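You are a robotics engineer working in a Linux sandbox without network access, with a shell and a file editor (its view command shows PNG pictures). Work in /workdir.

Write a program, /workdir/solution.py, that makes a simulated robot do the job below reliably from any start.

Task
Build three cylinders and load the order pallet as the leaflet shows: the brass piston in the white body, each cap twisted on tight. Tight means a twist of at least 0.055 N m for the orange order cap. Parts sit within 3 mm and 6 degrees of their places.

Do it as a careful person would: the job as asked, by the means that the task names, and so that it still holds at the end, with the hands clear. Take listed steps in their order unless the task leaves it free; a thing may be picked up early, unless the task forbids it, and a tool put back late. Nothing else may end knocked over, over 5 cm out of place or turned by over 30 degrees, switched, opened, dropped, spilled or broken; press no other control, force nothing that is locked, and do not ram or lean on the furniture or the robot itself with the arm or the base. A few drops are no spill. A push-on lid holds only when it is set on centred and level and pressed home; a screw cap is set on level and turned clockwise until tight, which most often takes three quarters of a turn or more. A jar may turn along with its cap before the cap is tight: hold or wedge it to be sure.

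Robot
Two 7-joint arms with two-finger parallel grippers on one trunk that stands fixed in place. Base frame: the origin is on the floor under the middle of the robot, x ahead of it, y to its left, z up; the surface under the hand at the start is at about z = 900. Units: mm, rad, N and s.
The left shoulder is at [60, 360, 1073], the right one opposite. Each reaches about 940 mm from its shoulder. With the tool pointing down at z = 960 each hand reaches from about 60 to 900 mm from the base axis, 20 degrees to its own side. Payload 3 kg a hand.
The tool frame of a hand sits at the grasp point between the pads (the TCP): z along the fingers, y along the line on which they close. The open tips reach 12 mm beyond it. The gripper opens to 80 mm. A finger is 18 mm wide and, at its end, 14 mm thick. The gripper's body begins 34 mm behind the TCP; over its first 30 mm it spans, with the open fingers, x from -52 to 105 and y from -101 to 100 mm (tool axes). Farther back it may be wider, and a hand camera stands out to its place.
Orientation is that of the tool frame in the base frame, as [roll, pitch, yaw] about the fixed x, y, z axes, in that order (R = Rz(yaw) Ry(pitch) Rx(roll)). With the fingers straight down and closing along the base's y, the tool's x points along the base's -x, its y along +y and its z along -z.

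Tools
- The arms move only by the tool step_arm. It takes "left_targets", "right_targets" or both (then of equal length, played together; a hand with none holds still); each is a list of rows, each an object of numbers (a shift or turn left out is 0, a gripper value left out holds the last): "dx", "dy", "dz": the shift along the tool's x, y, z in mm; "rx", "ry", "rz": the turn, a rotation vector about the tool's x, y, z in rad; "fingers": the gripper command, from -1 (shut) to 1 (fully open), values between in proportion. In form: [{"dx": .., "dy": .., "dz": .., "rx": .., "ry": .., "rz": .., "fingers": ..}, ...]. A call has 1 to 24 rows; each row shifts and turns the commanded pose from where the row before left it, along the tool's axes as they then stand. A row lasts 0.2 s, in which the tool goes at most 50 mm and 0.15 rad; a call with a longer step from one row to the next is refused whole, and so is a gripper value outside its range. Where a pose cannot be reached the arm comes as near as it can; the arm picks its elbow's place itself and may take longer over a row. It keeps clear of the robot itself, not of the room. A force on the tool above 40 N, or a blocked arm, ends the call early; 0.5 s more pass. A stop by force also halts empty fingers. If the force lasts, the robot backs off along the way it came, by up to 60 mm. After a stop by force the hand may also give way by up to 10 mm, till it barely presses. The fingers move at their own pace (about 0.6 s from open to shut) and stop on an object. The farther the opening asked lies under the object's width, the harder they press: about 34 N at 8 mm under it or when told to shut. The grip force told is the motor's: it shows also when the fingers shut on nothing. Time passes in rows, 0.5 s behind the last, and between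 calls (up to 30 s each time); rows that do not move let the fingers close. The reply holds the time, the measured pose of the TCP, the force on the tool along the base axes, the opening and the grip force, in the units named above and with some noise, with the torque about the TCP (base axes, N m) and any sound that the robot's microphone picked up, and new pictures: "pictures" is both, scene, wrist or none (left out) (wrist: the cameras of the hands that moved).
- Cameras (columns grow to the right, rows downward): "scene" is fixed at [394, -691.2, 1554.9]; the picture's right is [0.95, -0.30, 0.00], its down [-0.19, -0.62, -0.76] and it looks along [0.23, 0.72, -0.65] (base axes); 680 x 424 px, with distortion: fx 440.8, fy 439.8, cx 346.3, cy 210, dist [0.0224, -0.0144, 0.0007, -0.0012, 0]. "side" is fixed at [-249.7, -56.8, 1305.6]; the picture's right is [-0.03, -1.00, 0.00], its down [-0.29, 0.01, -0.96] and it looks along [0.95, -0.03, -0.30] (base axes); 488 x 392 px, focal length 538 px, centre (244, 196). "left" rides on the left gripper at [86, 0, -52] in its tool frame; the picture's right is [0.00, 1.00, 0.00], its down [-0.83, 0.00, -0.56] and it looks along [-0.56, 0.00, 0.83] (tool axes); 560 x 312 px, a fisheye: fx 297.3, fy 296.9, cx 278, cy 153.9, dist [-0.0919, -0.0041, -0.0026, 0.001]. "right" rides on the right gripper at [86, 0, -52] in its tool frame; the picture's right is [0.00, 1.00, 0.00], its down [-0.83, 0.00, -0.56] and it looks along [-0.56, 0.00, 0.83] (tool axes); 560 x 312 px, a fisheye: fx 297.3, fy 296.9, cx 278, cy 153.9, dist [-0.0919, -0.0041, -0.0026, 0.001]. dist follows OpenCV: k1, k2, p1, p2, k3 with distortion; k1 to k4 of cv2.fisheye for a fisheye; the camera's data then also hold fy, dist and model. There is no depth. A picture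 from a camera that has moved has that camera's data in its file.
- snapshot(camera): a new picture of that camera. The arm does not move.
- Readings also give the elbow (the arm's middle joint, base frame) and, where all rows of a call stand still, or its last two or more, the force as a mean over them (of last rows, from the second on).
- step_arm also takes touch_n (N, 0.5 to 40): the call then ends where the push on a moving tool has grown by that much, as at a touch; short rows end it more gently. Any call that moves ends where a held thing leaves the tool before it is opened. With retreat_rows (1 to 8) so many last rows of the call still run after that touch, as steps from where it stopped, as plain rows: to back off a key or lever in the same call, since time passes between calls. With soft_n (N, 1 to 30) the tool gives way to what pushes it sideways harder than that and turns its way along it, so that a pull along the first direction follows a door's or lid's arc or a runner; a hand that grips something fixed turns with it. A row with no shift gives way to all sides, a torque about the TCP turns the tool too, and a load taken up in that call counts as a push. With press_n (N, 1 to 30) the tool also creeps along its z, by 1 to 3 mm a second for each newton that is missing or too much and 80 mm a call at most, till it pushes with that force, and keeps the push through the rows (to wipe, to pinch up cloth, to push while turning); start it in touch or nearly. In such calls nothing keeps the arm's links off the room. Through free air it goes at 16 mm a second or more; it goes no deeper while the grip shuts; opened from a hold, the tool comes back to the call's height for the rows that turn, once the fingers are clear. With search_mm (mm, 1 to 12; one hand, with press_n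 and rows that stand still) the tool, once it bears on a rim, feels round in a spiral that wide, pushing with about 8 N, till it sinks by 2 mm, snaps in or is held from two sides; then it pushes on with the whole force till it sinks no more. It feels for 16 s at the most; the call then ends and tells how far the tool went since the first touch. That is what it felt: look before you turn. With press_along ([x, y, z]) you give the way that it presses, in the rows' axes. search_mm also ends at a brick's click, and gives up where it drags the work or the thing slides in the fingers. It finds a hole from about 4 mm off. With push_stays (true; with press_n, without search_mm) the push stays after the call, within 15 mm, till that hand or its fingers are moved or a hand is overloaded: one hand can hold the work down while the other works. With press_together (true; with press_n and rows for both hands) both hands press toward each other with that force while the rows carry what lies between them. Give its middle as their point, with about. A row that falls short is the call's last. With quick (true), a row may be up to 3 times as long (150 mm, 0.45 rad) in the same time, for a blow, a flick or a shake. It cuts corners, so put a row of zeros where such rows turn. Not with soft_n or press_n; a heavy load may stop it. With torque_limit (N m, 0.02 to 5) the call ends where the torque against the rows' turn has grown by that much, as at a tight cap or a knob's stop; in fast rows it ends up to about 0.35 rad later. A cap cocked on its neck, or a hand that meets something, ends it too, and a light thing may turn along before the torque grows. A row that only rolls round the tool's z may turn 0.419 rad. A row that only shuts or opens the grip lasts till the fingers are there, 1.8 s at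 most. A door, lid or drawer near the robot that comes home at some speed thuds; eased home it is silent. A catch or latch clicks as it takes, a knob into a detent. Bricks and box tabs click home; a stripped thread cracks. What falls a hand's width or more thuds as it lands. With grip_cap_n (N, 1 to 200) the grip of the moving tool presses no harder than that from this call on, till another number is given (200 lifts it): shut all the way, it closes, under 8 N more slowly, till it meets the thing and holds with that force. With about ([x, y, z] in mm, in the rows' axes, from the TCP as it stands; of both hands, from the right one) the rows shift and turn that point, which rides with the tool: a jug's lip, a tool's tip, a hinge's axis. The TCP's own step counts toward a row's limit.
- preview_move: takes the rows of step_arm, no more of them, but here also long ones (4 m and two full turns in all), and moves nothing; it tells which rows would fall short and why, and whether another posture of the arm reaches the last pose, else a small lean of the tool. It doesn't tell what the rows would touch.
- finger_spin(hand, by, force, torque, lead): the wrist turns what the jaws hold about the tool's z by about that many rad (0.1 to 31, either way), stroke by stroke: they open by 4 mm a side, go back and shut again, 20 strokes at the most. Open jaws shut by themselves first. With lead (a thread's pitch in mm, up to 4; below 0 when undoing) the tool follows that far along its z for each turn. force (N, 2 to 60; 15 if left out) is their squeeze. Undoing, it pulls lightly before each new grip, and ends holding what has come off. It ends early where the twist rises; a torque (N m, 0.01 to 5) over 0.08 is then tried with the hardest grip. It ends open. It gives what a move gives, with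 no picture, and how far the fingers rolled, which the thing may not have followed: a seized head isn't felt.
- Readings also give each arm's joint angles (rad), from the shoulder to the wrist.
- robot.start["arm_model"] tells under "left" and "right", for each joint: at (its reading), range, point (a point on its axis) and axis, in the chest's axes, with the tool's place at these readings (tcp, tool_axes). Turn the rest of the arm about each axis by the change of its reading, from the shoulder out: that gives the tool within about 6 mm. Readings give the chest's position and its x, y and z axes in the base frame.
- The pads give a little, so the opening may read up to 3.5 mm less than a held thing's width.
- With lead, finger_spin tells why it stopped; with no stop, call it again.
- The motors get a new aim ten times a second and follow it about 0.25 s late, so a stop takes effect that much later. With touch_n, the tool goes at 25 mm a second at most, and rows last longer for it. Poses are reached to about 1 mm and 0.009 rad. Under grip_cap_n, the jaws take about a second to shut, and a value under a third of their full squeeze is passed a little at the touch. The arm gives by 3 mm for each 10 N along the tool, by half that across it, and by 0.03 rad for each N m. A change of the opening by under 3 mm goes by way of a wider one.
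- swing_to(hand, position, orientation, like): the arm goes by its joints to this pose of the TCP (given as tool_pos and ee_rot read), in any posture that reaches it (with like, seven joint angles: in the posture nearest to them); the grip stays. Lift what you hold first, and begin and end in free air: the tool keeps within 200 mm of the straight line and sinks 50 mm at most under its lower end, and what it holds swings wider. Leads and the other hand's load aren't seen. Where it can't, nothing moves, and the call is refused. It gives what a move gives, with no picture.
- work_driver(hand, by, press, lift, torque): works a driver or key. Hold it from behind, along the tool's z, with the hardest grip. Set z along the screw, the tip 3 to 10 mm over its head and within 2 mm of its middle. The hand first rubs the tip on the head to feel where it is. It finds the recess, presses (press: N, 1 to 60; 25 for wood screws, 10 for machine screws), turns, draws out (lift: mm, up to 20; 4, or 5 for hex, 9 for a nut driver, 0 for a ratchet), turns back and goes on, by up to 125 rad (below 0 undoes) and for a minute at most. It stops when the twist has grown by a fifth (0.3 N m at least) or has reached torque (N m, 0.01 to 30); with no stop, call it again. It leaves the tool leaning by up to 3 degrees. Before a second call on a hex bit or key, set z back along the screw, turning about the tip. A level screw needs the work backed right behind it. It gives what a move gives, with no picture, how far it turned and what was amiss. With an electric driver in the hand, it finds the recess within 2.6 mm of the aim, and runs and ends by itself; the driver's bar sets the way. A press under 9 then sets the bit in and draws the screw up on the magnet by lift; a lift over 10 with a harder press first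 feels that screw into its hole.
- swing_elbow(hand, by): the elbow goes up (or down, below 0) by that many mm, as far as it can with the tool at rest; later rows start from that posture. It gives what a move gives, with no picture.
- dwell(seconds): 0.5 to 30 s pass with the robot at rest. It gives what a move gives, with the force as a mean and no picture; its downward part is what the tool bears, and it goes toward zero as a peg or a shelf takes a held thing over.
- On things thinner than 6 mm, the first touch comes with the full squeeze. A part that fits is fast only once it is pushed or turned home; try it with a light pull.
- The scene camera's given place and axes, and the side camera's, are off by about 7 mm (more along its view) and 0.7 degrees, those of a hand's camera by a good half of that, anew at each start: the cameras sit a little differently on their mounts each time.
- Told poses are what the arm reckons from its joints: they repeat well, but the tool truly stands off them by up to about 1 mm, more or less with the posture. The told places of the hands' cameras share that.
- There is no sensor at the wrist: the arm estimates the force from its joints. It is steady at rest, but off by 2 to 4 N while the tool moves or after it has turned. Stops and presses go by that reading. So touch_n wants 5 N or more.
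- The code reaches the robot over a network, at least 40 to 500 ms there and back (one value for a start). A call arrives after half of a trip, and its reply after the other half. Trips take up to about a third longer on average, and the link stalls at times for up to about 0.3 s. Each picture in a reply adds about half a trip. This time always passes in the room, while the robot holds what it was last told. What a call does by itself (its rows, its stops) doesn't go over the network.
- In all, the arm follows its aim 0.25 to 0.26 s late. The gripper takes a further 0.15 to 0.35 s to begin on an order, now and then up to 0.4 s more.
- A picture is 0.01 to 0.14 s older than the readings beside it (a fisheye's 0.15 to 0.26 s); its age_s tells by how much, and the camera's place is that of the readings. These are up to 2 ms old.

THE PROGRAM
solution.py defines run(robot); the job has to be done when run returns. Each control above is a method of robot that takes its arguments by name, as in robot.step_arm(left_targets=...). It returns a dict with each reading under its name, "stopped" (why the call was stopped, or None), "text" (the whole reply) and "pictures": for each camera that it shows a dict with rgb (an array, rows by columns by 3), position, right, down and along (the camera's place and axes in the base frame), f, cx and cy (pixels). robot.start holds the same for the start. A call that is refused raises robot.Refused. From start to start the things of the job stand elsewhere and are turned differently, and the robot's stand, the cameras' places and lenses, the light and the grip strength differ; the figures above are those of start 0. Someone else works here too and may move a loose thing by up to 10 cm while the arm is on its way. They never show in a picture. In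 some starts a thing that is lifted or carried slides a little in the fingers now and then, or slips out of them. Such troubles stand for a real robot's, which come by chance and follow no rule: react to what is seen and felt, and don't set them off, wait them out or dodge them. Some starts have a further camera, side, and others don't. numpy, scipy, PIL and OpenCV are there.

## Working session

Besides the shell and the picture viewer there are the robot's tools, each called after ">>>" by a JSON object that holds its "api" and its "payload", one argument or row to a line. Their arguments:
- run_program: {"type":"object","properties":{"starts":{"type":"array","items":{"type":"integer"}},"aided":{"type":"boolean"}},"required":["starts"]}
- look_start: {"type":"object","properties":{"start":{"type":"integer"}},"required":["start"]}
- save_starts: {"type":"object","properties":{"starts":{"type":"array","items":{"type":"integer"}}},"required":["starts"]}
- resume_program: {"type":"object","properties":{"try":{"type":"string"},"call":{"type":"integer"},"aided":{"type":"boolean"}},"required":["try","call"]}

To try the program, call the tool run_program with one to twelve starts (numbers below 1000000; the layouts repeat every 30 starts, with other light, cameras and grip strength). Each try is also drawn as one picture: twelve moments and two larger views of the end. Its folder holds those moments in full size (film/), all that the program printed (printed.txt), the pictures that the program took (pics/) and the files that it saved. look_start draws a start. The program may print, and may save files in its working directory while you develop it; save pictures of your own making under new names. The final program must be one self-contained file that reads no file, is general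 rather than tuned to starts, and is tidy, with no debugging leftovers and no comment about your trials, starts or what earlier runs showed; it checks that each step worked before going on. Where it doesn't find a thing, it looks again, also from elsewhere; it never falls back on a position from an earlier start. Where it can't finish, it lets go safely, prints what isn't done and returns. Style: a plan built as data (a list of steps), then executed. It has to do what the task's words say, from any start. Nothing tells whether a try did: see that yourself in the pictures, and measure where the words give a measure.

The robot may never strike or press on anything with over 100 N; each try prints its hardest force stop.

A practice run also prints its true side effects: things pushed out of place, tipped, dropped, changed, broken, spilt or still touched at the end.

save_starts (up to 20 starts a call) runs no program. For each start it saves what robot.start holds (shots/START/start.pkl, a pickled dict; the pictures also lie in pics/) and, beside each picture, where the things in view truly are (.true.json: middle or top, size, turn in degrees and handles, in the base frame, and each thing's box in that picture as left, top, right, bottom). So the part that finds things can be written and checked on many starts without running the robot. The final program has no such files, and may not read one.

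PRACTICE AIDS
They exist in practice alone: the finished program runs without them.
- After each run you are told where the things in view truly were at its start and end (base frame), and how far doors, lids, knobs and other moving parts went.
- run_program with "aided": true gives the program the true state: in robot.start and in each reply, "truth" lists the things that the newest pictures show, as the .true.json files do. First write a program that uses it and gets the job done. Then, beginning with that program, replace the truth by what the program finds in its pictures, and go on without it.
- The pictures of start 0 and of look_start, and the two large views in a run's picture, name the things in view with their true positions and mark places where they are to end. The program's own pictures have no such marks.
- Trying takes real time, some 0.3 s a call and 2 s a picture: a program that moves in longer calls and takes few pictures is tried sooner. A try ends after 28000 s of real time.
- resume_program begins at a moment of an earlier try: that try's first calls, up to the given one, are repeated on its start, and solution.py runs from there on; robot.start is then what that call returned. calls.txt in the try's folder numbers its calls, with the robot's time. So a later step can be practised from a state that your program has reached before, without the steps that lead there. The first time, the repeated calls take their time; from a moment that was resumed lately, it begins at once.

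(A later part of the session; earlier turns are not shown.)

```bash
cd /workdir && cat src/g2_hands.py src/h_job.py
```

```text
# ---------------------------------------------------------------- handling the parts

HIGH_LOOK = 75.0
CAP_FLANGE = 4.3
GAUGE_SPOTS = [(0, 0), (0, 12), (0, -12), (14, 0), (-14, 0)]  # on the pallet's plate
PECKS = [(0, 0), (0, 0), (0.9, 0), (-0.9, 0)]  # where to try a hole, in the tool's axes
# Pressed down, a body is wedged in its pocket and turns along only under about twice the 0.055 N m of a
# tight cap.  The twist asked for lies above that figure by as much as its reading is unsteady.
WEDGING_PRESS, LEAST_PULLS, TIGHT_TWIST = 28, 6, 0.07


class Hands(Planner):
    """Picks parts up, sets them down and twists the caps."""

    def check(self, part, arm, views, radius):
        """Makes sure that a part is still where it was seen.  Only a calibrated camera may correct its pose."""
        view, blockers, exact = views[-1], self.things(part), arm in self.workers
        for tray in self.trays if exact and len(views) == 1 else ():
            pose, share = refine(tray.shape, tray.pose, [1, 1, 0, 0, 0, 0.005], views, self.things(tray))
            tray.pose = pose if share > SURE else tray.pose
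        if exact and self.measure(part, views, radius) <= FAINT:
            raise Gone(part)
        if visible_edges(part.shape, part.pose, view, blockers)[1] > 0.4:
            if search(part.shape, [part.pose], 1 if exact else 12, 1, [view], blockers, 2.5)[0] < FAINT:
                raise Gone(part)

    def approach(self, grasp):
        """Looks at the part twice on the way down, and ends with the open fingers round it."""
        arm, part = grasp.arm, grasp.part
        self.travel(arm, (part.pose @ grasp.grip).raised(HIGH_LOOK), opening=grasp.opening + 20, look=True)
        views = [arm.look()]
        self.check(part, arm, views, 7)
        tool = part.pose @ grasp.grip
        if self.rate(arm, tool, part.name, grasp.opening, self.cloud(part)) > grasp.cost + 4:
            return False
        over = part.cloud[:, 2].max() + finger_drop(tool.R) - tool.p[2] + 8
        arm.move(tool.raised(over + 8), opening=grasp.opening, look=True)
        views.append(arm.look())
        self.check(part, arm, views, 2)
        tool = part.pose @ grasp.grip
        arm.move(tool.raised(over))
        if arm.feel_down(tool) > 2.5:
            raise Gone(part)
        return True

    def pick(self, grasp):
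        """Grips a part and checks its width.  Gives up if a close look shows that this grasp does not suit."""
        arm, part = grasp.arm, grasp.part
        try:
            if not self.approach(grasp):
                return False
            held = arm.tool.inverse() @ part.pose
            if not KINDS[part.name].fits(arm.grip(0)):
                arm.grip(grasp.opening)
                raise Gone(part)
        except Setback:
            arm.reach.snags.append(part.pose @ grasp.grip)
            raise
        self.loose.remove(part)
        self.held = Thing(part.shape, held.moved([0, -held.p[1], 0]), part.name)  # the fingers have centred it
        return True

    def holds(self):
        return self.held is not None and self.active.opening > KINDS[self.held.name].width - 4

    def expect_held(self):
        if not self.holds():
            raise Setback(f'the {self.held.name} has slipped out')

    def gauge(self, R):
        """Corrects the held part's pose in the hand, with the tool's axes at R; returns how far aside it was.

        One picture tells a direction well and a distance badly.  So the part is touched down on the pallet's
        plate first, which tells how far it hangs out of the fingers.
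        """
        arm, held, plate = self.active, self.held, self.pallet.pose
        tools = [Pose(plate([x, y, 0]) - R @ held.pose.p, R) for x, y in GAUGE_SPOTS]
        _, tool = self.best_setting(arm, held.name, tools, self.cloud(self.pallet))
        if tool is None:
            return 0
        self.travel(arm, tool.raised(32))
        self.expect_held()
        arm.feel_down(tool.raised(5))
        if abs(arm.touch(tool, 6)) > 5:
            raise Setback(f'the {held.name} has slid in the fingers')
        view = arm.look()
        known = (view.tool @ held.pose).at_height(plate.p[2])
        solid = held.name != 'spring'  # a coil's outline is vague, and one turn of it looks like the next
        _, pose = search(held.shape, [known], 5 * solid, 1, [view], self.loaded, 2.5)
        pose, held.score = refine(held.shape, pose, [2, 2 * solid, 0, 0, 0, 0], [view], self.loaded,
                                  frame=flat(*pose.p, view.tool.heading))
        if solid and held.score <= FAINT:
            raise Setback(f'the {held.name} sits badly in the fingers')
        held.pose = view.tool.inverse() @ (pose if held.score > FAINT else known)
        if solid and held.score > 0.75:  # the part is truly midway between the fingers: the camera sits aside
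            aside = 0.25 * held.pose.p[1]
            arm.mount[0] -= aside
            held.pose = held.pose.moved([0, -aside, 0])
        return gap(view.tool(held.pose.p), known.p)

    def measure_mouth(self, pocket, view, *blockers):
        """Corrects the poses of the pallet and of the body in this pocket from a close view."""
        known, place = self.pallet.pose, np.array([*POCKETS[pocket], 0])
        others = [known.turned(angle, known(place)) for angle in span(-0.08, 0.08, 0.02)]
        pose, share = track(PALLET, known, [2, 2, 2, 0, 0, 0.02], others, 7, view, [*self.loaded, *blockers])
        if share < 0.45:
            raise Setback('the pallet is not where it was')
        self.set_pallet(view.level(pose, place, known.p[2]))
        self.pallet.score = share
        if self.stacks[pocket]:
            body, *inside = self.stacks[pocket]
            others = [part for part in self.loaded if part is not body and (part not in inside or part.name == 'cap')]
            seat = self.pallet.pose @ flat(*POCKETS[pocket], -POCKET_DEPTH)
            pose, body.score = refine(body.shape, seat, [1, 1, 1, 0, 0, 0], [view], [self.pallet, *others, *blockers])
            pose = view.level(pose, UP * body.shape.height, seat.p[2] + body.shape.height)
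            body.pose = pose if body.score > FAINT else seat

    def place(self, pocket):
        """Lowers the held part into the pocket, or into the body that stands there, and lets go."""
        arm, held, kind = self.active, self.held, KINDS[self.held.name]
        _, tool = self.pocket_setting(arm, held.name, held.pose, pocket)
        if tool is None:
            raise Setback('its place cannot be reached')

        def over(height):
            return Pose(self.mouth(pocket) + UP * height - tool.R @ held.pose.p, tool.R)

        def depth():
            self.expect_held()
            return over(0).p[2] - arm.tool.p[2]

        for tried, (x, y) in enumerate(PECKS):
            if self.gauge(tool.R) > 2 and tried:
                raise Setback(f'the {held.name} has turned in the fingers')
            self.travel(arm, over(11), look=True)
            self.expect_held()
            self.measure_mouth(pocket, arm.look(), Thing(held.shape, arm.tool @ held.pose))
            tips = (tool.R @ ([0, 0, FINGER_TIP] - held.pose.p))[2]
            aside, deepest = tool.R @ [x, y, 0] * [1, 1, 0], min(kind.sink + 1.5, tips - 0.7)
            arm.feel_down(over(2).moved(aside), 2.5)
            arm.feel_down(over(-deepest).moved(aside), 1)
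            if 1 < depth() < min(kind.sink, deepest) - 1.2:  # past the rim, but held up
                arm.feel_down(over(-deepest).moved(aside), 1)
            if depth() > kind.entered:
                return self.let_go()
        arm.press(8, [], search_mm=3)
        if depth() < kind.entered:
            raise Setback(f'the {held.name} does not go in')
        arm.press(1)
        return self.let_go()

    def let_go(self):
        """Opens the hand, lifts it and looks at what it left."""
        arm, self.held = self.active, None
        arm.grip(arm.opening + 10)
        arm.move(arm.tool.raised(50), look=True)
        return arm.look()

    def put_down(self, pocket=None):
        """Stands the held part on a tray, where it can best be taken on to pocket."""
        arm, held, cloud, options = self.active, self.held, self.cloud(), []
        for spot in self.free_spots():
            cost, tool = self.tray_setting(arm, held.name, held.pose, spot, cloud)
            if tool is not None:
                part = Thing(held.shape, Pose(spot), held.name)
                options.append((cost + (min(self.direct_grasp(part, pocket).cost, 20) if pocket else 0), tool, part))
            if options and options[-1][0] < 1.5 or len(options) > 8 and min(o[0] for o in options) < 20:
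                break
        if not options:
            raise Setback('there is no room on the trays')
        _, tool, part = min(options, key=lambda option: option[0])
        self.travel(arm, tool.raised(22))
        arm.feel_down(tool.raised(-0.3), 2)
        view = self.let_go()
        if arm in self.workers:
            part = self.match(part.name, part.pose.p, [view], 12)
        self.loose.append(part)

    def evidence(self, part, pocket, view):
        """How surely a view shows this part in its place, from 0 to 1."""
        if part.name == 'spring':
            return coil_evidence(self.stacks[pocket][0], view)
        if 'piston' in part.name:
            return view.at(view.layer(part.shape.tone), part.pose(spokes(8) * 2 + UP * part.shape.height)).mean()
        if part.name == 'cap':  # whether it is seated is felt later
            return search(part.shape, [part.pose, part.pose.raised(CAP_FLANGE)], 6, 1, [view], self.loaded)[0]
        return search(part.shape, [part.pose], 2, 0.5, [view], [self.pallet, *self.loaded])[0]

    def confirm(self, name, pocket, view=None, least=0.45):
        """Looks, from other sides too if need be, whether the part is in its place, and notes it there if so."""
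        for side in (None, *SIDES):
            if side is not None:
                view = self.look_at(self.mouth(pocket) + 12 * UP, 160, self.pallet.pose.heading + side)
            if view is not None:
                self.measure_mouth(pocket, view, self.seated(name, pocket))
                part = self.seated(name, pocket)
                evidence = self.evidence(part, pocket, view)
                if evidence > least:
                    self.stacks[pocket].append(part)
                    return True
        return False

    def grip_cap(self, pocket):
        """Feels whether a cap is seated in its body, and grips its rim; returns the arm and how often it can pull."""
        body, cap = self.stacks[pocket][0], self.stacks[pocket][-1]
        arm, tool, pulls = self.best_stroke(pocket)
        grip = Pose(cap.pose.p).inverse() @ tool
        self.travel(arm, tool.raised(40), opening=60, look=True)
        self.measure_mouth(pocket, arm.look())
        cap.pose = self.seated('cap', pocket).pose
        tool = (cap.pose @ grip).at_height(cap.pose.p[2] + cap.shape.height + finger_drop(tool.R))
        arm.move(tool.raised(14), opening=0)
        raised = arm.touch(tool, 5)
        if raised > 1.2:
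            arm.press(20)
            arm.press(1)
            raised = arm.touch(tool, 5)
        if raised < -2.2:
            self.uncap(pocket)
            raise Setback('there is no cap on the body')
        arm.move(tool.raised(raised + 8), opening=54, look=True)
        view, felt = arm.look(), cap.pose.raised(raised)
        _, pose = search(cap.shape, [felt], 6 if raised > 2.2 else 1, 1, [view], [body], 2.5)
        pose, cap.score = refine(cap.shape, pose, [1, 1, 0, 0, 0, 0], [view], [body])
        tool = (pose @ grip).at_height(self.mouth(pocket)[2] + min(raised, 1) + 1.1 - FINGER_TIP * tool.R[2, 2])
        if arm.feel_down(tool, 3) > 1.2 or not KINDS['cap'].fits(arm.grip(0)):
            raise Setback('the cap could not be gripped')
        if raised > 2.2:
            self.held = replace(self.uncap(pocket), pose=arm.tool.inverse() @ pose)
            raise Setback('the cap is not seated in its body')
        return arm, pulls

    def uncap(self, pocket):
        """Strikes a cap off the record of a body."""
        self.twists[pocket].clear()
        return self.stacks[pocket].pop()

    def is_tight(self, pocket):
        """Whether a cap has been turned well past the end of its thread, with enough twist at the last."""
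        twists = self.twists[pocket]
        return len(twists) >= LEAST_PULLS and np.mean(twists[-4:]) > TIGHT_TWIST

    def tighten(self, pocket):
        """One clockwise stroke on a cap, which ends once the cap is tight."""
        arm, pulls = self.grip_cap(pocket)
        height = arm.tool.p[2]
        try:
            arm.press(WEDGING_PRESS)
            for _ in range(pulls):
                twist = arm.twist(PULL, WEDGING_PRESS)
                if abs(arm.tool.p[2] - height) > 5 or not KINDS['cap'].fits(arm.opening):
                    raise Setback('the fingers have slipped on the cap')
                self.twists[pocket].append(twist)
                if self.is_tight(pocket):
                    break
        finally:
            arm.press(1)
        self.let_go()


# ---------------------------------------------------------------- the job

@dataclass(frozen=True)
class Step:
    action: str
    part: str
    pocket: str = ''
    optional: bool = False

    def __str__(self):
        return f'{self.action} the {self.part}' + (f' ({self.pocket} pocket)' if self.pocket else '')


PLAN = [
    Step('find', 'pallet'),
    Step('calibrate', 'cameras'),
    Step('survey', 'table'),
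    Step('clear', 'room beside the pallet', optional=True),
    *(Step('load', f'{colour} body', colour) for colour in CYLINDERS),
    *(Step('load', piston, colour) for colour, piston in CYLINDERS.items()),
    *(Step('load', 'spring', colour) for colour in CYLINDERS),
    *(Step(action, 'cap', colour) for colour in CYLINDERS for action in ('load', 'tighten')),
    Step('load', 'data carrier', 'carrier'),
    *(Step('inspect', 'cap', colour) for colour in CYLINDERS),
]
NEEDED = Counter(step.part for step in PLAN if step.action == 'load')
ATTEMPTS = 12


class Job:
    """Carries out the plan.  Each action tells whether its step is done yet, or raises a Setback."""

    def __init__(self, robot):
        self.cell = Hands(robot)
        self.setback = None  # one that has not been recovered from yet
        self.trouble_spot = None  # where the hand was at the last setback

    def find(self, step):
        self.cell.find_pallet()
        return True

    def calibrate(self, step):
        self.cell.set_up()
        return True

    def survey(self, step):
        self.cell.survey(NEEDED)
        return True

    def clear(self, step):
        grasp = self.cell.rescue_grasp()
        if grasp is not None and self.cell.pick(grasp):
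            self.cell.put_down('white')
        return grasp is None

    def retrace(self, step):
        """Looks for a lost part; tells whether it turns out to be in its place already."""
        cell = self.cell
        if cell.confirm(step.part, step.pocket, least=SURE):
            return True
        cell.seek(NEEDED, step.part, cell.pallet.pose.p if self.trouble_spot is None else self.trouble_spot)
        if cell.missing(NEEDED)[step.part]:
            if cell.confirm(step.part, step.pocket, least=FAINT):
                return True
            cell.trust(step.part)
        return False

    def load(self, step):
        cell = self.cell
        if cell.missing(NEEDED)[step.part] and self.retrace(step):
            return True
        parts = [part for part in cell.loose if part.name == step.part]
        parts = [part for part in parts if part.middle[2] > cell.table + 30] or parts  # clear the pallet first
        direct = cheapest([NO_GRASP, *(cell.direct_grasp(part, step.pocket) for part in parts)])
        relay = cheapest([NO_GRASP, *(cell.relay_grasp(part) for part in parts if direct.cost > AWKWARD)])
        if relay.cost + RELAY_COST < direct.cost:
            if cell.pick(relay):
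                cell.put_down(step.pocket)
            return False
        if direct is NO_GRASP:
            cell.survey(NEEDED)
            raise Setback(f'no {step.part} is in sight and in reach')
        if not cell.pick(direct):
            return False
        if not cell.confirm(step.part, step.pocket, cell.place(step.pocket)):
            raise Setback(f'the {step.part} is not in its place')
        return True

    def tighten(self, step):
        cell = self.cell
        if cell.stacks[step.pocket][-1].name == step.part or self.load(step):
            cell.tighten(step.pocket)
        return cell.is_tight(step.pocket)

    def inspect(self, step):
        stack = self.cell.stacks[step.pocket]
        if stack[-1].name == step.part:
            stack.pop()
        return self.cell.confirm(step.part, step.pocket)

    def free_hand(self):
        """Sets down what the hand holds, or else just opens it, and lifts it clear."""
        cell, arm = self.cell, self.cell.active
        if cell.holds():
            cell.put_down()
        elif arm is not None:
            cell.held = None
            arm.grip(arm.opening + 10)
            arm.go(arm.tool.at_height(max(arm.tool.p[2], cell.table + CARRY_HEIGHT)))

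    def recover(self):
        """Gets the hand empty and clear, and finds again what has been moved."""
        cell, setback = self.cell, self.setback
        if isinstance(setback, Gone):
            cell.loose.remove(setback.part)
        self.setback = None
        self.free_hand()
        if cell.workers:
            cell.recheck_pallet()
        elif cell.pallet is not None:
            cell.find_pallet()
        if isinstance(setback, Gone):
            cell.seek(NEEDED, setback.part.name, setback.part.pose.p)

    def persist(self, step):
        """Tries a step until it has worked; tells whether it did."""
        for _ in range(ATTEMPTS):
            try:
                if self.setback is not None:
                    self.recover()
                if getattr(self, step.action)(step):
                    return True
            except Exception as setback:
                print(f'setback, {step}: {setback}')
                self.setback, self.trouble_spot = setback, self.cell.active and self.cell.active.tool.p
        return False

    def withdraw(self):
        """Lets go of what is still held, as low as the hand gets, and takes both hands away."""
        cell = self.cell
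        try:
            self.free_hand()
        except Setback:
            arm = cell.active
            arm.feel_down(arm.tool.at_height(cell.table + FINGER_TIP))
            arm.grip(arm.opening + 10)
        for arm in cell.arms:
            cell.park(arm)

    def carry_out(self):
        """Goes through the plan; a step is left out if one that it builds on has failed."""
        undone = []
        for step in PLAN:
            blocked = any(other.pocket in ('', step.pocket) for other in undone)
            if (blocked or not self.persist(step)) and not step.optional:
                undone.append(step)
        print('not done: ' + '; '.join(map(str, undone)) if undone else 'done')
        self.withdraw()


def run(robot):
    Job(robot).carry_out()
```

```bash
cd /workdir && cat src/b2_things.py src/d_find.py src/z_dev.py exp/full.py; cat tools/sum.py tools/log.sh
```

```text
# ---------------------------------------------------------------- the things of the job

PALLET_HEIGHT, POCKET_DEPTH, POCKET_RADIUS = 41.0, 6.5, 20.5
TRAY_FLOOR, TRAY_RIM = 3.9, 8.5
POCKETS = {'green': (32.9, 57.35), 'white': (32.9, -57.35), 'blue': (-32.9, -57.35), 'carrier': (-32.9, 57.35)}
CYLINDERS = {'blue': 'red piston', 'white': 'brass piston', 'green': 'red piston'}

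PALLET = Drawing(
    {'dark': [ring(x, y, 0, POCKET_RADIUS, 36) for x, y in POCKETS.values()] + [ring(0, 0, 0, 2.4, 8)],
     'green': rectangle(30.1, 50.05, -22, 22, 0, 3),
     'light': rectangle(-51.4, -38.4, -28.1, 24.05, 0, 3)},
    [[[-56, -84, -PALLET_HEIGHT], [56, 84, -0.3]], [[-62, -89, -PALLET_HEIGHT], [62, 89, -12]]],
    np.vstack([grid(span(-55, 55, 5), span(-83, 83, 5), [0]),
               grid([-61, 61], span(-88, 88, 5), [-12, -26]), grid(span(-61, 61, 5), [-88, 88], [-12, -26])]))


class Tray(Drawing):
    def __init__(self, tone, depth, width):
        x, y = self.half = np.array([depth, width]) / 2
        rim = np.vstack([grid([-x, 3 - x, x - 3, x], span(-y, y, 3), [TRAY_RIM]),
                         grid(span(-x, x, 3), [-y, 3 - y, y - 3, y], [TRAY_RIM])])
        super().__init__({tone: rectangle(-x, x, -y, y, TRAY_RIM, 6, corner=10)}, [], rim)


class Easel(Drawing):
    """The leaflet on its stand, taken as a solid wedge.  Its frame lies in the middle of the sheet's foot."""
    LEAN, DEPTH, HALF, HEIGHT = 138.0, 193.0, 210.0, 265.0

    def __init__(self):
        y, slope = self.HALF, np.array([self.LEAN, 0, self.HEIGHT])
        rows = [np.vstack([grid([-3], span(-y, y, 10), [0]), grid(span(0, (1 - t) * self.DEPTH, 9), [-y, y], [0])])
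                + t * slope for t in span(0, 1, 0.03)]
        sides = [line([0, side, 0], [0, side, 0] + slope / 2, [0, side, 0], 7) for side in (-y, y)]
        super().__init__({'light': [line([0, -y, 1], [0, y, 1], [-1, 0, -1], 10), *sides]},
                         [[[-3, -y - 3, -5], [self.DEPTH + 5, y + 3, 14]]], np.vstack(rows))

    def hides(self, eye, points):
        shear = np.array([[1, 0, 0], [0, 1, 0], [-self.LEAN / self.HEIGHT, 0, 1]])
        high = np.array([6, self.HALF + 3, self.HEIGHT + 3])
        return super().hides(eye, points) | box_hides(eye @ shear, points @ shear, [-6, -high[1], 0], high)


EASEL = Easel()
PARTS_TRAY, BODY_TRAY = Tray('light', 156, 200), Tray('beige', 156, 124)
KEY_SET = Drawing(
    {'red': [line([-18, -50, 0], [-18, 50, 0], [-1, 0, -1], 5), line([18, -50, 28], [18, 50, 28], [1, 0, 1], 5),
             *(line([-18, y, 0], [-18, y, 28], [0, y, 0], 4) for y in (-52.5, 52.5))]},
    [[[-20, -55, -2], [20, 55, 30]]], grid(span(-18, 18, 4), span(-52.5, 52.5, 4), [28]))


@dataclass(frozen=True, eq=False)
class Kind:
    shape: Lathe
    holds: tuple  # heights of the finger tips over the foot when it is gripped, the best first
    width: float  # width at those heights
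    entered: float  # how far the foot is under the rim of its place once it is surely in
    sink: float  # and how far once it is seated

    @property
    def lying_hold(self):
        """Where along its axis it is gripped once it has fallen over."""
        return self.holds[0] + 1 if self.width < self.shape.radius else self.shape.height / 2

    def fits(self, opening):
        """Whether the shut fingers stand as they do on this part; their pads give a little."""
        return self.width - 3.5 < opening < self.width + 0.7


def body(tone, height, bore):
    rings = [(-17.1, height), (12.3, height - 0.55), (-bore, height - 0.55)]
    shape = Lathe(tone, [(19.8, 0, height)], rings + [(19.8, height)] * (tone == 'white'), 0.15)
    return Kind(shape, (height - 11,), 39.6, 2.5, POCKET_DEPTH)


def piston(tone, radius, sink):
    return Kind(Lathe(tone, [(radius, 0, 4), (3.7, 4, 21)], bevel=0.55), (14,), 7.4, 3, sink)


KINDS = {
    'blue body': body('blue', 25, 10.65),
    'white body': body('white', 22, 8.75),
    'green body': body('green', 25, 10.65),
    'data carrier': Kind(Lathe('yellow', [(20, 0, 18)], bevel=0.6), (10,), 40, 2.5, POCKET_DEPTH),
    'brass piston': piston('brass', 7.9, 19.5),
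    'red piston': piston('red', 9.8, 22.5),
    'spring': Kind(Lathe('dark', [(7.25, 0, 14)]), (7.5, 10), 14.5, 2.7, 17),
    'cap': Kind(Lathe('orange', [(14.5, 0, 4.2), (19.9, 4.2, 8.3)]), (5.2, 6.1), 39.8, 1.1, 4.2),
}

# ---------------------------------------------------------------- finding things

def peaks(image, smooth, apart, least, most):
    """Rows and columns of the highest local maxima."""
    image = cv2.GaussianBlur(image, (0, 0), smooth)
    top = (image >= cv2.dilate(image, np.ones((apart, apart), np.uint8))) & (image > least)
    rows, columns = np.nonzero(top)
    order = np.argsort(-image[rows, columns])[:most]
    return list(zip(rows[order], columns[order]))


def plane(frame, xs, ys, z=0.0):
    return frame(grid(xs, ys, [z])).reshape(len(xs), len(ys), 3)


def pallet_guesses(views, top):
    """Poses of the pallet, the likeliest first, from patches that may be its green label."""
    guesses, label = [], np.array([40.0, 0, 0])
    for view in views:
        points = plane(flat(0, 0, top), np.arange(100, 1100, 3), np.arange(-800, 800, 3))
        pixels = view.project(points)
        green = sample(view.layer('green'), pixels) * view.shows(pixels)
        for row, column in peaks(green, 3, 13, 0.35, 8):
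            poses = [Pose(points[row, column] - turn(UP * a) @ label, turn(UP * a))
                     for a in np.radians(np.arange(0, 360, 10))]
            _, pose = search(PALLET, poses, 3, 3, [view], reach=3.5)
            poses = [pose.turned(a, pose(label)) for a in np.radians([-4, -2, 0, 2, 4])]
            guesses.append(search(PALLET, poses, 3, 1, [view], reach=2))
    return sorted(guesses, key=lambda guess: -guess[0])


def locate(shape, expected, views, blockers):
    """A large thing that stands near expected, sought first close by and then farther round, or None."""
    for radius, angle, least in ((6, 0.03, 0.6), (57, 0.12, 0.3)):
        poses = [expected.turned(a) for a in span(-angle, angle, 0.03)]
        _, pose = search(shape, poses, radius, 3, views, blockers, 2.5)
        _, pose = search(shape, [pose.turned(a) for a in span(-0.02, 0.02, 0.01)], 4, 1, views, blockers)
        pose, share = refine(shape, pose, [2, 2, 0, 0, 0, 0.02], views, blockers, (2.5, 2))
        if share > least:
            return Thing(shape, pose, score=share)
    return None


def salience(view, tone):
    """Where in the picture a part of this tone may be."""
    if tone in COLOURS:
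        return view.layer(tone)
    size = 15 if tone == 'dark' else 11
    return cv2.morphologyEx(view.layer(tone), cv2.MORPH_TOPHAT, np.ones((size, size), np.uint8))


def resting(shape, point, axis):
    """The pose of a part that has its middle over point, its axis along axis, and rests at point's height."""
    R = swing(UP, axis)
    lowest = min(z * axis[2] - r * math.hypot(*axis[:2]) for r, *ends in shape.stack for z in ends)
    return Pose(np.array([*(point - axis * shape.height / 2)[:2], point[2] - lowest]), R)


def droop(shape):
    """How far the axis of a lying part dips toward its narrow top."""
    (wide, _, shoulder), (narrow, _, top) = shape.stack[0], shape.stack[-1]
    return math.atan2(max(0, wide - narrow), top - shoulder)


def fallen_axes(shape):
    """The directions that the axis of a part may have once it has fallen over."""
    lying = list(spokes(12) * math.cos(droop(shape)) - UP * math.sin(droop(shape)))
    return [-UP] if shape.stack[0][0] < shape.radius else lying


def coil_evidence(body, view):
    """How surely a view shows a spring in a body's bore, from 0 to 1: it greys a coloured bore, darkens a white one."""
    out, coil = spokes(36), body.pose(UP * 21)
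    if body.shape.tone in COLOURS:
        colours = view.at(view.rgb, coil + 6.4 * out)
        return ramp(0.59 - np.ptp(colours, axis=1).mean() / colours.max(1).mean(), 0.3)
    rim = view.at(view.rgb, body.pose(UP * body.shape.height) + 11 * out)
    return ramp(0.19 - view.at(view.rgb, coil + 5.8 * out).mean() / np.median(rim), 0.15)

# ---- development only
import pickle, time, sys
np.set_printoptions(precision=2, suppress=True, linewidth=170)
class Logged:
    def __init__(s, robot):
        s.r = robot; s.start = robot.start; s.Refused = robot.Refused; s.log = []; s.last = robot.start
        for h in ('left','right'):
            if h not in s.start['pictures']: s.start['pictures'][h]=robot.snapshot(camera=h)['pictures'][h]
    def __getattr__(s, name):
        def call(**k):
            r = getattr(s.r, name)(**k)
            if 'clock' in r and 'left_tool_pos' in r: s.last = r
            e = {a: b for a, b in r.items() if a != 'pictures'}
            e['pictures'] = {c: {a: b for a, b in p.items() if a != 'rgb'} for c, p in (r.get('pictures') or {}).items()}
            s.log.append((name, k, e))
            if r.get('stopped') and 'changed by as much' not in r['stopped'] and 'torque grew' not in r['stopped']: print('   #%d stopped: %s' % (len(s.log), r['stopped'][:110]))
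            return r
        return call
VIEWS = []
_view = Arm.view
def _logged_view(self, picture):
    v = _view(self, picture)
    f = sys._getframe(2); names = []
    while f and len(names) < 3: names.append(f.f_code.co_name); f = f.f_back
    v.index = len(VIEWS)
    VIEWS.append(dict(png=cv2.imencode('.png', picture['rgb'])[1], pic={a: b for a, b in picture.items() if a != 'rgb'}, arm=self.name, mount=self.mount.copy(), shift=self.shift.copy(),
                      tool=(self.tool.p, self.tool.R), opening=self.opening, tag=names, call=len(self.robot.log), balance=self.balance, truth=self.robot.last.get('truth')))
    return v
Arm.view = _logged_view
def dump(robot, **extra):
    pickle.dump(dict(log=robot.log, views=VIEWS, **extra), open('log.pkl', 'wb'))
    print('\n' * 3000)
def _truth(robot):
    T=robot.last.get('truth') or []; return (T['things'] if isinstance(T,dict) else T)
def _near(robot,p,r=25):
    return ' | '.join('%s %s y%d t%d z%s'%(t['name'].split()[0],[int(v) for v in t['centre'][:2]],t['yaw'],t['tilt'],[int(v) for v in t['foot_top_z']]) for t in _truth(robot) if t['size'][0]<45 and gap(t['centre'],p)<r)
def trace(cls,name,after=None,before=None):
    f=getattr(cls,name)
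    def g(s,*a,**k):
        R=s.robot
        if before: print('#%d t%.0f %s>'%(len(R.log),R.last['clock'],name),before(s,*a,**k))
        try: r=f(s,*a,**k)
        except Setback as e:
            print('#%d   %s raised %s'%(len(R.log),name,str(e)[:80])); raise
        if after: print('#%d   %s:'%(len(R.log),name),after(s,r,*a,**k))
        return r
    setattr(cls,name,g)
STATE=[]
def _snap(s,tag,v,**k):
    P=lambda t:(t.name,t.pose.p,t.pose.R)
    STATE.append(dict(tag=tag,v=v,pallet=P(s.pallet),stacks={a:[P(t) for t in b] for a,b in s.stacks.items()},loose=[P(t) for t in s.loose],held=s.held and P(s.held),easel=P(s.easel),fixtures=[(t.shape is PARTS_TRAY,t.shape is BODY_TRAY,t.pose.p,t.pose.R) for t in s.fixtures],table=s.table,**k)); return ''
def _tl(s,t): return 'h%d p%.2f'%(math.degrees(wrap(t.heading-s.site.heading)),-t.R[2,0])
def _held(s): return 'held %s ax %s sh%.2f'%(s.held.pose.p,s.held.pose.axis[:2]*57.3,s.held.score) if s.held else 'gave up'
def _pl(s,L): return [(p.name,round(float(p.score),2),*map(int,s.site.local(p.middle)[:2]))+(('L%d'%math.degrees(p.pose.lean),) if p.fallen else ()) for p in L]
trace(Cell,'set_up',lambda s,r:[(a.name,a.mount[:3],np.degrees(a.mount[3:]),a.shift) for a in s.workers]+[s.pallet.pose.p])
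trace(Scout,'survey',lambda s,r,n:str(_pl(s,s.loose))+' missing %s'%dict(s.missing(n))+_snap(s,'survey',len(VIEWS)))
trace(Scout,'seek',lambda s,r,*a:str(_pl(s,s.loose[-1:]))+_snap(s,'seek',len(VIEWS)))
trace(Scout,'verify',lambda s,r,p:'%s %s'%(r,_pl(s,[p])))
trace(Hands,'pick',lambda s,r,g:'w%.1f '%g.arm.opening+_held(s),lambda s,g:'%s %s at %s cost %.1f %s open %.0f'%(g.arm.name,g.part.name,s.site.local(g.part.pose.p),g.cost,_tl(s,g.part.pose@g.grip),g.opening))
trace(Scout,'measure',lambda s,r,p,v,rad:'v%d %.2f %s lean %.0f  T %s'%(v[-1].index,r,p.pose.p,math.degrees(p.pose.lean),_near(s.robot,p.pose.p))+_snap(s,'measure',v[-1].index,part=(p.name,p.pose.p,p.pose.R)))
trace(Hands,'gauge',lambda s,r,R:'v%d aside %.1f '%(len(VIEWS)-1,r)+_held(s)+' w%.1f'%s.active.opening+_snap(s,'gauge',len(VIEWS)-1))
trace(Hands,'measure_mouth',lambda s,r,k,v,*b:'v%d pallet %s %.2f sh%.2f'%(v.index,s.pallet.pose.p[:2],math.degrees(s.pallet.pose.heading),s.pallet.score)+(' body %s sh%.2f'%(s.pallet.pose.local(s.stacks[k][0].pose.p)[:2]-POCKETS[k],s.stacks[k][0].score) if s.stacks[k] else '')+' '+_tl(s,v.tool)+_snap(s,'mouth',v.index,pocket=k))
trace(Hands,'place',lambda s,r,k:'v%d T %s'%(r.index,_near(s.robot,s.mouth(k))))
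trace(Hands,'evidence',lambda s,r,p,k,v:'v%d %s %s %.2f'%(v.index,p.name,k,r)+_snap(s,'evidence',v.index,pocket=k,name=p.name))
trace(Hands,'put_down',lambda s,r,*a:'%s'%_pl(s,s.loose[-1:]))
trace(Hands,'grip_cap',lambda s,r,k:'%s pulls %d w%.1f %s z %.1f'%(r[0].name,r[1],r[0].opening,_tl(s,r[0].tool),r[0].tool.p[2]))
trace(Hands,'tighten',lambda s,r,k:'%s %s T %s'%(s.is_tight(k),np.array(s.twists[k]),_near(s.robot,s.mouth(k))))
trace(Arm,'feel_down',lambda s,r,g,*a,**k:'short %.1f err %s F %s'%(r,(s.tool.R.T@(s.tool([0,0,24])-g([0,0,24])))[:2],s.read('contact_force')))
trace(Arm,'twist',lambda s,r,a,p:'%.2f z %.1f w%.1f F %s'%(r,s.tool.p[2],s.opening,s.read('contact_force')))
_rows=Arm.rows
def rows(s,r,**k):
    x=_rows(s,r,**k)
    if 'search_mm' in k: print('#%d   SEARCH'%len(s.robot.log),[l[:70] for l in s.reply['text'].split('\n') if not l.startswith(('left','right','chest','clock'))])
    if k.get('press_n')==1: print('#%d   eased z %.1f F %s'%(len(s.robot.log),s.tool.p[2],s.read('contact_force')))
    return x
Arm.rows=rows
_recover=Job.recover
def recover(s):
    import traceback
    if not isinstance(s.setback,Setback): print('BUG',''.join(traceback.format_exception(s.setback))[-900:])
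    _recover(s)
Job.recover=recover
def run(robot):
    import traceback
    robot=Logged(robot); job=Job(robot)
    try: job.carry_out()
    except Exception: print('BUG',traceback.format_exc())
    print('END t',robot.last['clock'],len(robot.log))
    c=job.cell
    dump(robot,site=c.site and (c.site.p,c.site.R),state=STATE)
import sys,glob,re
for run in sorted(glob.glob('/workdir/runs/%s_*'%sys.argv[1]),key=lambda r:int(r.split('start')[1])):
    L=[l for l in open(run+'/printed.txt').read().split('\n') if l]
    cur=None; n=0; out=[]
    for l in L:
        m=re.search(r'pick> (\w)\w+ (.*) at.* p(-?[\d.]+)',l)
        if m: cur=m.group(2).split()[-1][:3]+('(%.1f)'%float(m.group(3)) if abs(float(m.group(3)))>.05 else ''); n=0; s=''
        if ' gauge: ' in l: n+=1
        if 'SEARCH' in l: s='S'
        if ' place: ' in l or 'place raised' in l: out.append('.' if n==1 and 'raised' not in l else '%s%d%s%s'%(cur,n,s,'!'*('raised' in l)))
        if 'put_down:' in l: out.append('PD')
    print(run.split('/')[-1],' '.join(out),'|',[l for l in L if l.startswith('END')])
    for l in L:
        if l.startswith(('setback','BUG','not done')) or 'passed its limit' in l and 'stopped:' in l: print('     ',l[:150])
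#!/bin/bash
# log.sh RUN [from to]  -> printed lines with call numbers in range
grep -v '^$' /workdir/runs/$1/printed.txt | awk -v a=${2:-0} -v b=${3:-99999} '{ if (match($0,/#[0-9]+/)) n=substr($0,RSTART+1,RLENGTH-1)+0; if (n>=a && n<=b) print }' | cut -c1-${W:-170}
```

```bash
cd /workdir && python3 tools/sum.py 024; tools/log.sh 024_start13 | grep -n -i -E "setback|pick>|stopped|seek|verify|survey|raised|put_down" | tail -80
```

```text
024_start4 . . . . . . . . . . . . . | ['END t 715.1 333']
024_start5 . . . . . pis(0.4)4 spr3 . . . cap2 . . | ['END t 838.5 379']
         #304 stopped: stopped in row 4 (right hand): the force on the tool passed its limit at 40 N (the readings are from after the
024_start6 . . bod2 . . . . . . . . . . | ['END t 945.1 387']
      setback, tighten the cap (white pocket): the fingers have slipped on the cap
      setback, tighten the cap (green pocket): the fingers have slipped on the cap
024_start9 . bod(0.1)4 . . . . . . . . . . . | ['END t 770.9 347']
024_start11 . . . . . . . . . . . . . | ['END t 683.6 316']
024_start13 . bod(-0.2)2 . . . . . spr0! . . . . cap0! cap(-0.1)0! PD . | ['END t 1134.1 477']
      setback, load the spring (white pocket): the spring has slid in the fingers
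      setback, load the cap (green pocket): stopped in row 9 (right hand): the held thing left the tool; the commanded pose is now the measured one
      setback, load the cap (green pocket): the cap is not where it was seen
      setback, load the cap (green pocket): the cap is not where it was seen
      setback, load the cap (green pocket): the cap sits badly in the fingers
      setback, load the cap (green pocket): stopped in row 3 (right hand): the held thing left the tool; the commanded pose is now the measured one
      setback, load the cap (green pocket): the cap is not where it was seen
      setback, load the cap (green pocket): the cap is not where it was seen
      setback, load the cap (green pocket): the cap is not where it was seen
      setback, load the cap (green pocket): the cap is not where it was seen
      setback, load the cap (green pocket): the cap is not where it was seen
      setback, load the cap (green pocket): the cap is not where it was seen
      not done: load the cap (green pocket); tighten the cap (green pocket); inspect the cap (green pocket)
024_start14 . . . . . . . . spr(-0.4)4S . . . . | ['END t 805.5 345']
024_start17 . bod2 . . . . . . . . . . . | ['END t 616.9 306']
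024_start18 . . . . . . . spr2 . . . . . | ['END t 712.3 326']
024_start20 . bod2 . . . . . . . . . . . | ['END t 600.1 300']
024_start21 . . . . . . . spr(0.1)2 . cap2 . . . | ['END t 653.5 310']
024_start22 . . . pis4 . . . . . . . . . | ['END t 945.5 356']
76:#111 t277 pick> right brass piston at [  24.26 -244.02    3.9 ] cost 0.0 h4 p-0.00 open 21
91:#126 t305 pick> right red piston at [ -36.81 -191.74    3.9 ] cost 0.0 h4 p-0.00 open 21
106:#141 t332 pick> right spring at [  25.39 -193.16    3.9 ] cost 0.0 h4 p-0.00 open 28
121:#156 t359 pick> right spring at [ -96.45 -211.39    0.  ] cost 0.2 h4 p-0.00 open 28
127:   #164 stopped: stopped in row 1 (right hand): the held thing left the tool; the commanded pose is now the measured one
130:#165   gauge raised the spring has slid in the fingers
131:#165   place raised the spring has slid in the fingers
132:setback, load the spring (white pocket): the spring has slid in the fingers
140:#173   verify: True [('spring', 1.0, -1, 0)]
141:#173   seek: [('spring', 1.0, -1, 0)]
142:#173 t393 pick> right spring at [-1.93  0.07 41.  ] cost 0.2 h4 p-0.00 open 28
157:#188 t416 pick> right spring at [ 108.34 -125.91    0.  ] cost 0.7 h4 p0.10 open 28
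172:#203 t442 pick> right cap at [ 145.8  -273.67    0.  ] cost 0.0 h34 p-0.00 open 54
200:#242 t520 pick> right cap at [  -4.01 -135.56    3.9 ] cost 0.1 h84 p-0.00 open 54
228:#281 t599 pick> right cap at [ -36.03 -271.82    3.9 ] cost 3.9 h4 p-0.00 open 54
233:   #287 stopped: stopped in row 9 (right hand): the held thing left the tool; the commanded pose is now the measured one
234:#287   gauge raised stopped in row 9 (right hand): the held thing left the tool; the commanded pose 
235:#287   place raised stopped in row 9 (right hand): the held thing left the tool; the commanded pose 
236:setback, load the cap (green pocket): stopped in row 9 (right hand): the held thing left the tool; the commanded pose is now the measured one
244:#295   verify: True [('cap', 0.96, 13, 9, 'L180')]
245:#295   seek: [('cap', 0.96, 13, 9, 'L180')]
246:#295 t637 pick> right cap at [13.67  9.37 49.3 ] cost 16.3 h10 p0.48 open 54
249:#296 t654 pick> right cap at [13.97  9.19 49.3 ] cost 16.3 h118 p0.48 open 54
253:#300   pick raised the cap is not where it was seen
254:setback, load the cap (green pocket): the cap is not where it was seen
256:#306   verify: True [('cap', 0.96, 15, 11, 'L180')]
257:#306   seek: [('cap', 0.96, 15, 11, 'L180')]
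258:#306 t688 pick> right cap at [15.18 11.62 49.3 ] cost 16.2 h11 p0.48 open 54
262:#312   pick raised the cap is not where it was seen
263:setback, load the cap (green pocket): the cap is not where it was seen
265:#317   verify: False [('cap', 0.42, 82, 21)]
267:#328   verify: False [('cap', 0.46, 81, 21)]
268:#343   survey: [('data carrier', 0.93, -29, 198)] missing {'cap': 1}
269:#343   seek: [('data carrier', 0.93, -29, 198)]
277:#348   verify: False [('cap', 0.46, 82, 21)]
279:#359   verify: True [('cap', 0.64, 81, 21)]
280:#359   survey: [('data carrier', 0.93, -29, 198), ('cap', 0.64, 81, 21)] missing {}
281:#359   seek: [('cap', 0.64, 81, 21)]
282:#359 t858 pick> right cap at [81.31 21.6   0.  ] cost 3.4 h4 p-0.10 open 54
290:#369   gauge raised the cap sits badly in the fingers
291:#369   place raised the cap sits badly in the fingers
292:setback, load the cap (green pocket): the cap sits badly in the fingers
294:#373   put_down: [('cap', 0.95, 18, -236, 'L180')]
295:#374 t893 pick> right cap at [  18.35 -236.02   12.2 ] cost 13.8 h120 p0.48 open 54
300:   #380 stopped: stopped in row 3 (right hand): the held thing left the tool; the commanded pose is now the measured one
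301:#380   put_down raised stopped in row 3 (right hand): the held thing left the tool; the commanded pose 
302:setback, load the cap (green pocket): stopped in row 3 (right hand): the held thing left the tool; the commanded pose is now the measured one
310:#388   verify: True [('cap', 0.6, 9, -240)]
311:#388   seek: [('cap', 0.6, 9, -240)]
312:#388 t933 pick> right cap at [   9.48 -240.79    3.9 ] cost 0.1 h4 p-0.00 open 54
316:#394   pick raised the cap is not where it was seen
317:setback, load the cap (green pocket): the cap is not where it was seen
319:#399   verify: True [('cap', 0.91, 11, -240, 'L180')]
320:#399   seek: [('cap', 0.91, 11, -240, 'L180')]
321:#399 t952 pick> right cap at [  11.25 -240.45   12.2 ] cost 13.2 h-79 p-0.75 open 54
325:#405   pick raised the cap is not where it was seen
326:setback, load the cap (green pocket): the cap is not where it was seen
328:#410   verify: True [('cap', 0.96, 26, -190, 'L180')]
329:#410   seek: [('cap', 0.96, 26, -190, 'L180')]
330:#410 t982 pick> right cap at [  26.32 -190.55   12.2 ] cost 13.0 h-69 p-0.75 open 54
334:#416   pick raised the cap is not where it was seen
335:setback, load the cap (green pocket): the cap is not where it was seen
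337:#421   verify: True [('cap', 0.96, 15, -160, 'L180')]
338:#421   seek: [('cap', 0.96, 15, -160, 'L180')]
339:#421 t1010 pick> right cap at [  15.78 -160.95   12.2 ] cost 13.0 h-59 p-0.75 open 54
343:#427   pick raised the cap is not where it was seen
344:setback, load the cap (green pocket): the cap is not where it was seen
346:#432   verify: True [('cap', 0.75, 3, -140)]
347:#432   seek: [('cap', 0.75, 3, -140)]
348:#432 t1041 pick> right cap at [   3.91 -140.37    3.9 ] cost 0.1 h74 p-0.00 open 54
352:#438   pick raised the cap is not where it was seen
353:setback, load the cap (green pocket): the cap is not where it was seen
355:#443   verify: True [('cap', 0.64, 3, -140)]
356:#443   seek: [('cap', 0.64, 3, -140)]
357:#443 t1063 pick> right cap at [   3.13 -140.43    3.9 ] cost 0.1 h104 p-0.00 open 54
361:#449   pick raised the cap is not where it was seen
362:setback, load the cap (green pocket): the cap is not where it was seen
364:#454   verify: True [('cap', 0.7, 1, -140)]
365:#454   seek: [('cap', 0.7, 1, -140)]
366:#454 t1085 pick> left data carrier at [-29.03 198.8    3.9 ] cost 2.4 h4 p-0.00 open 54
```

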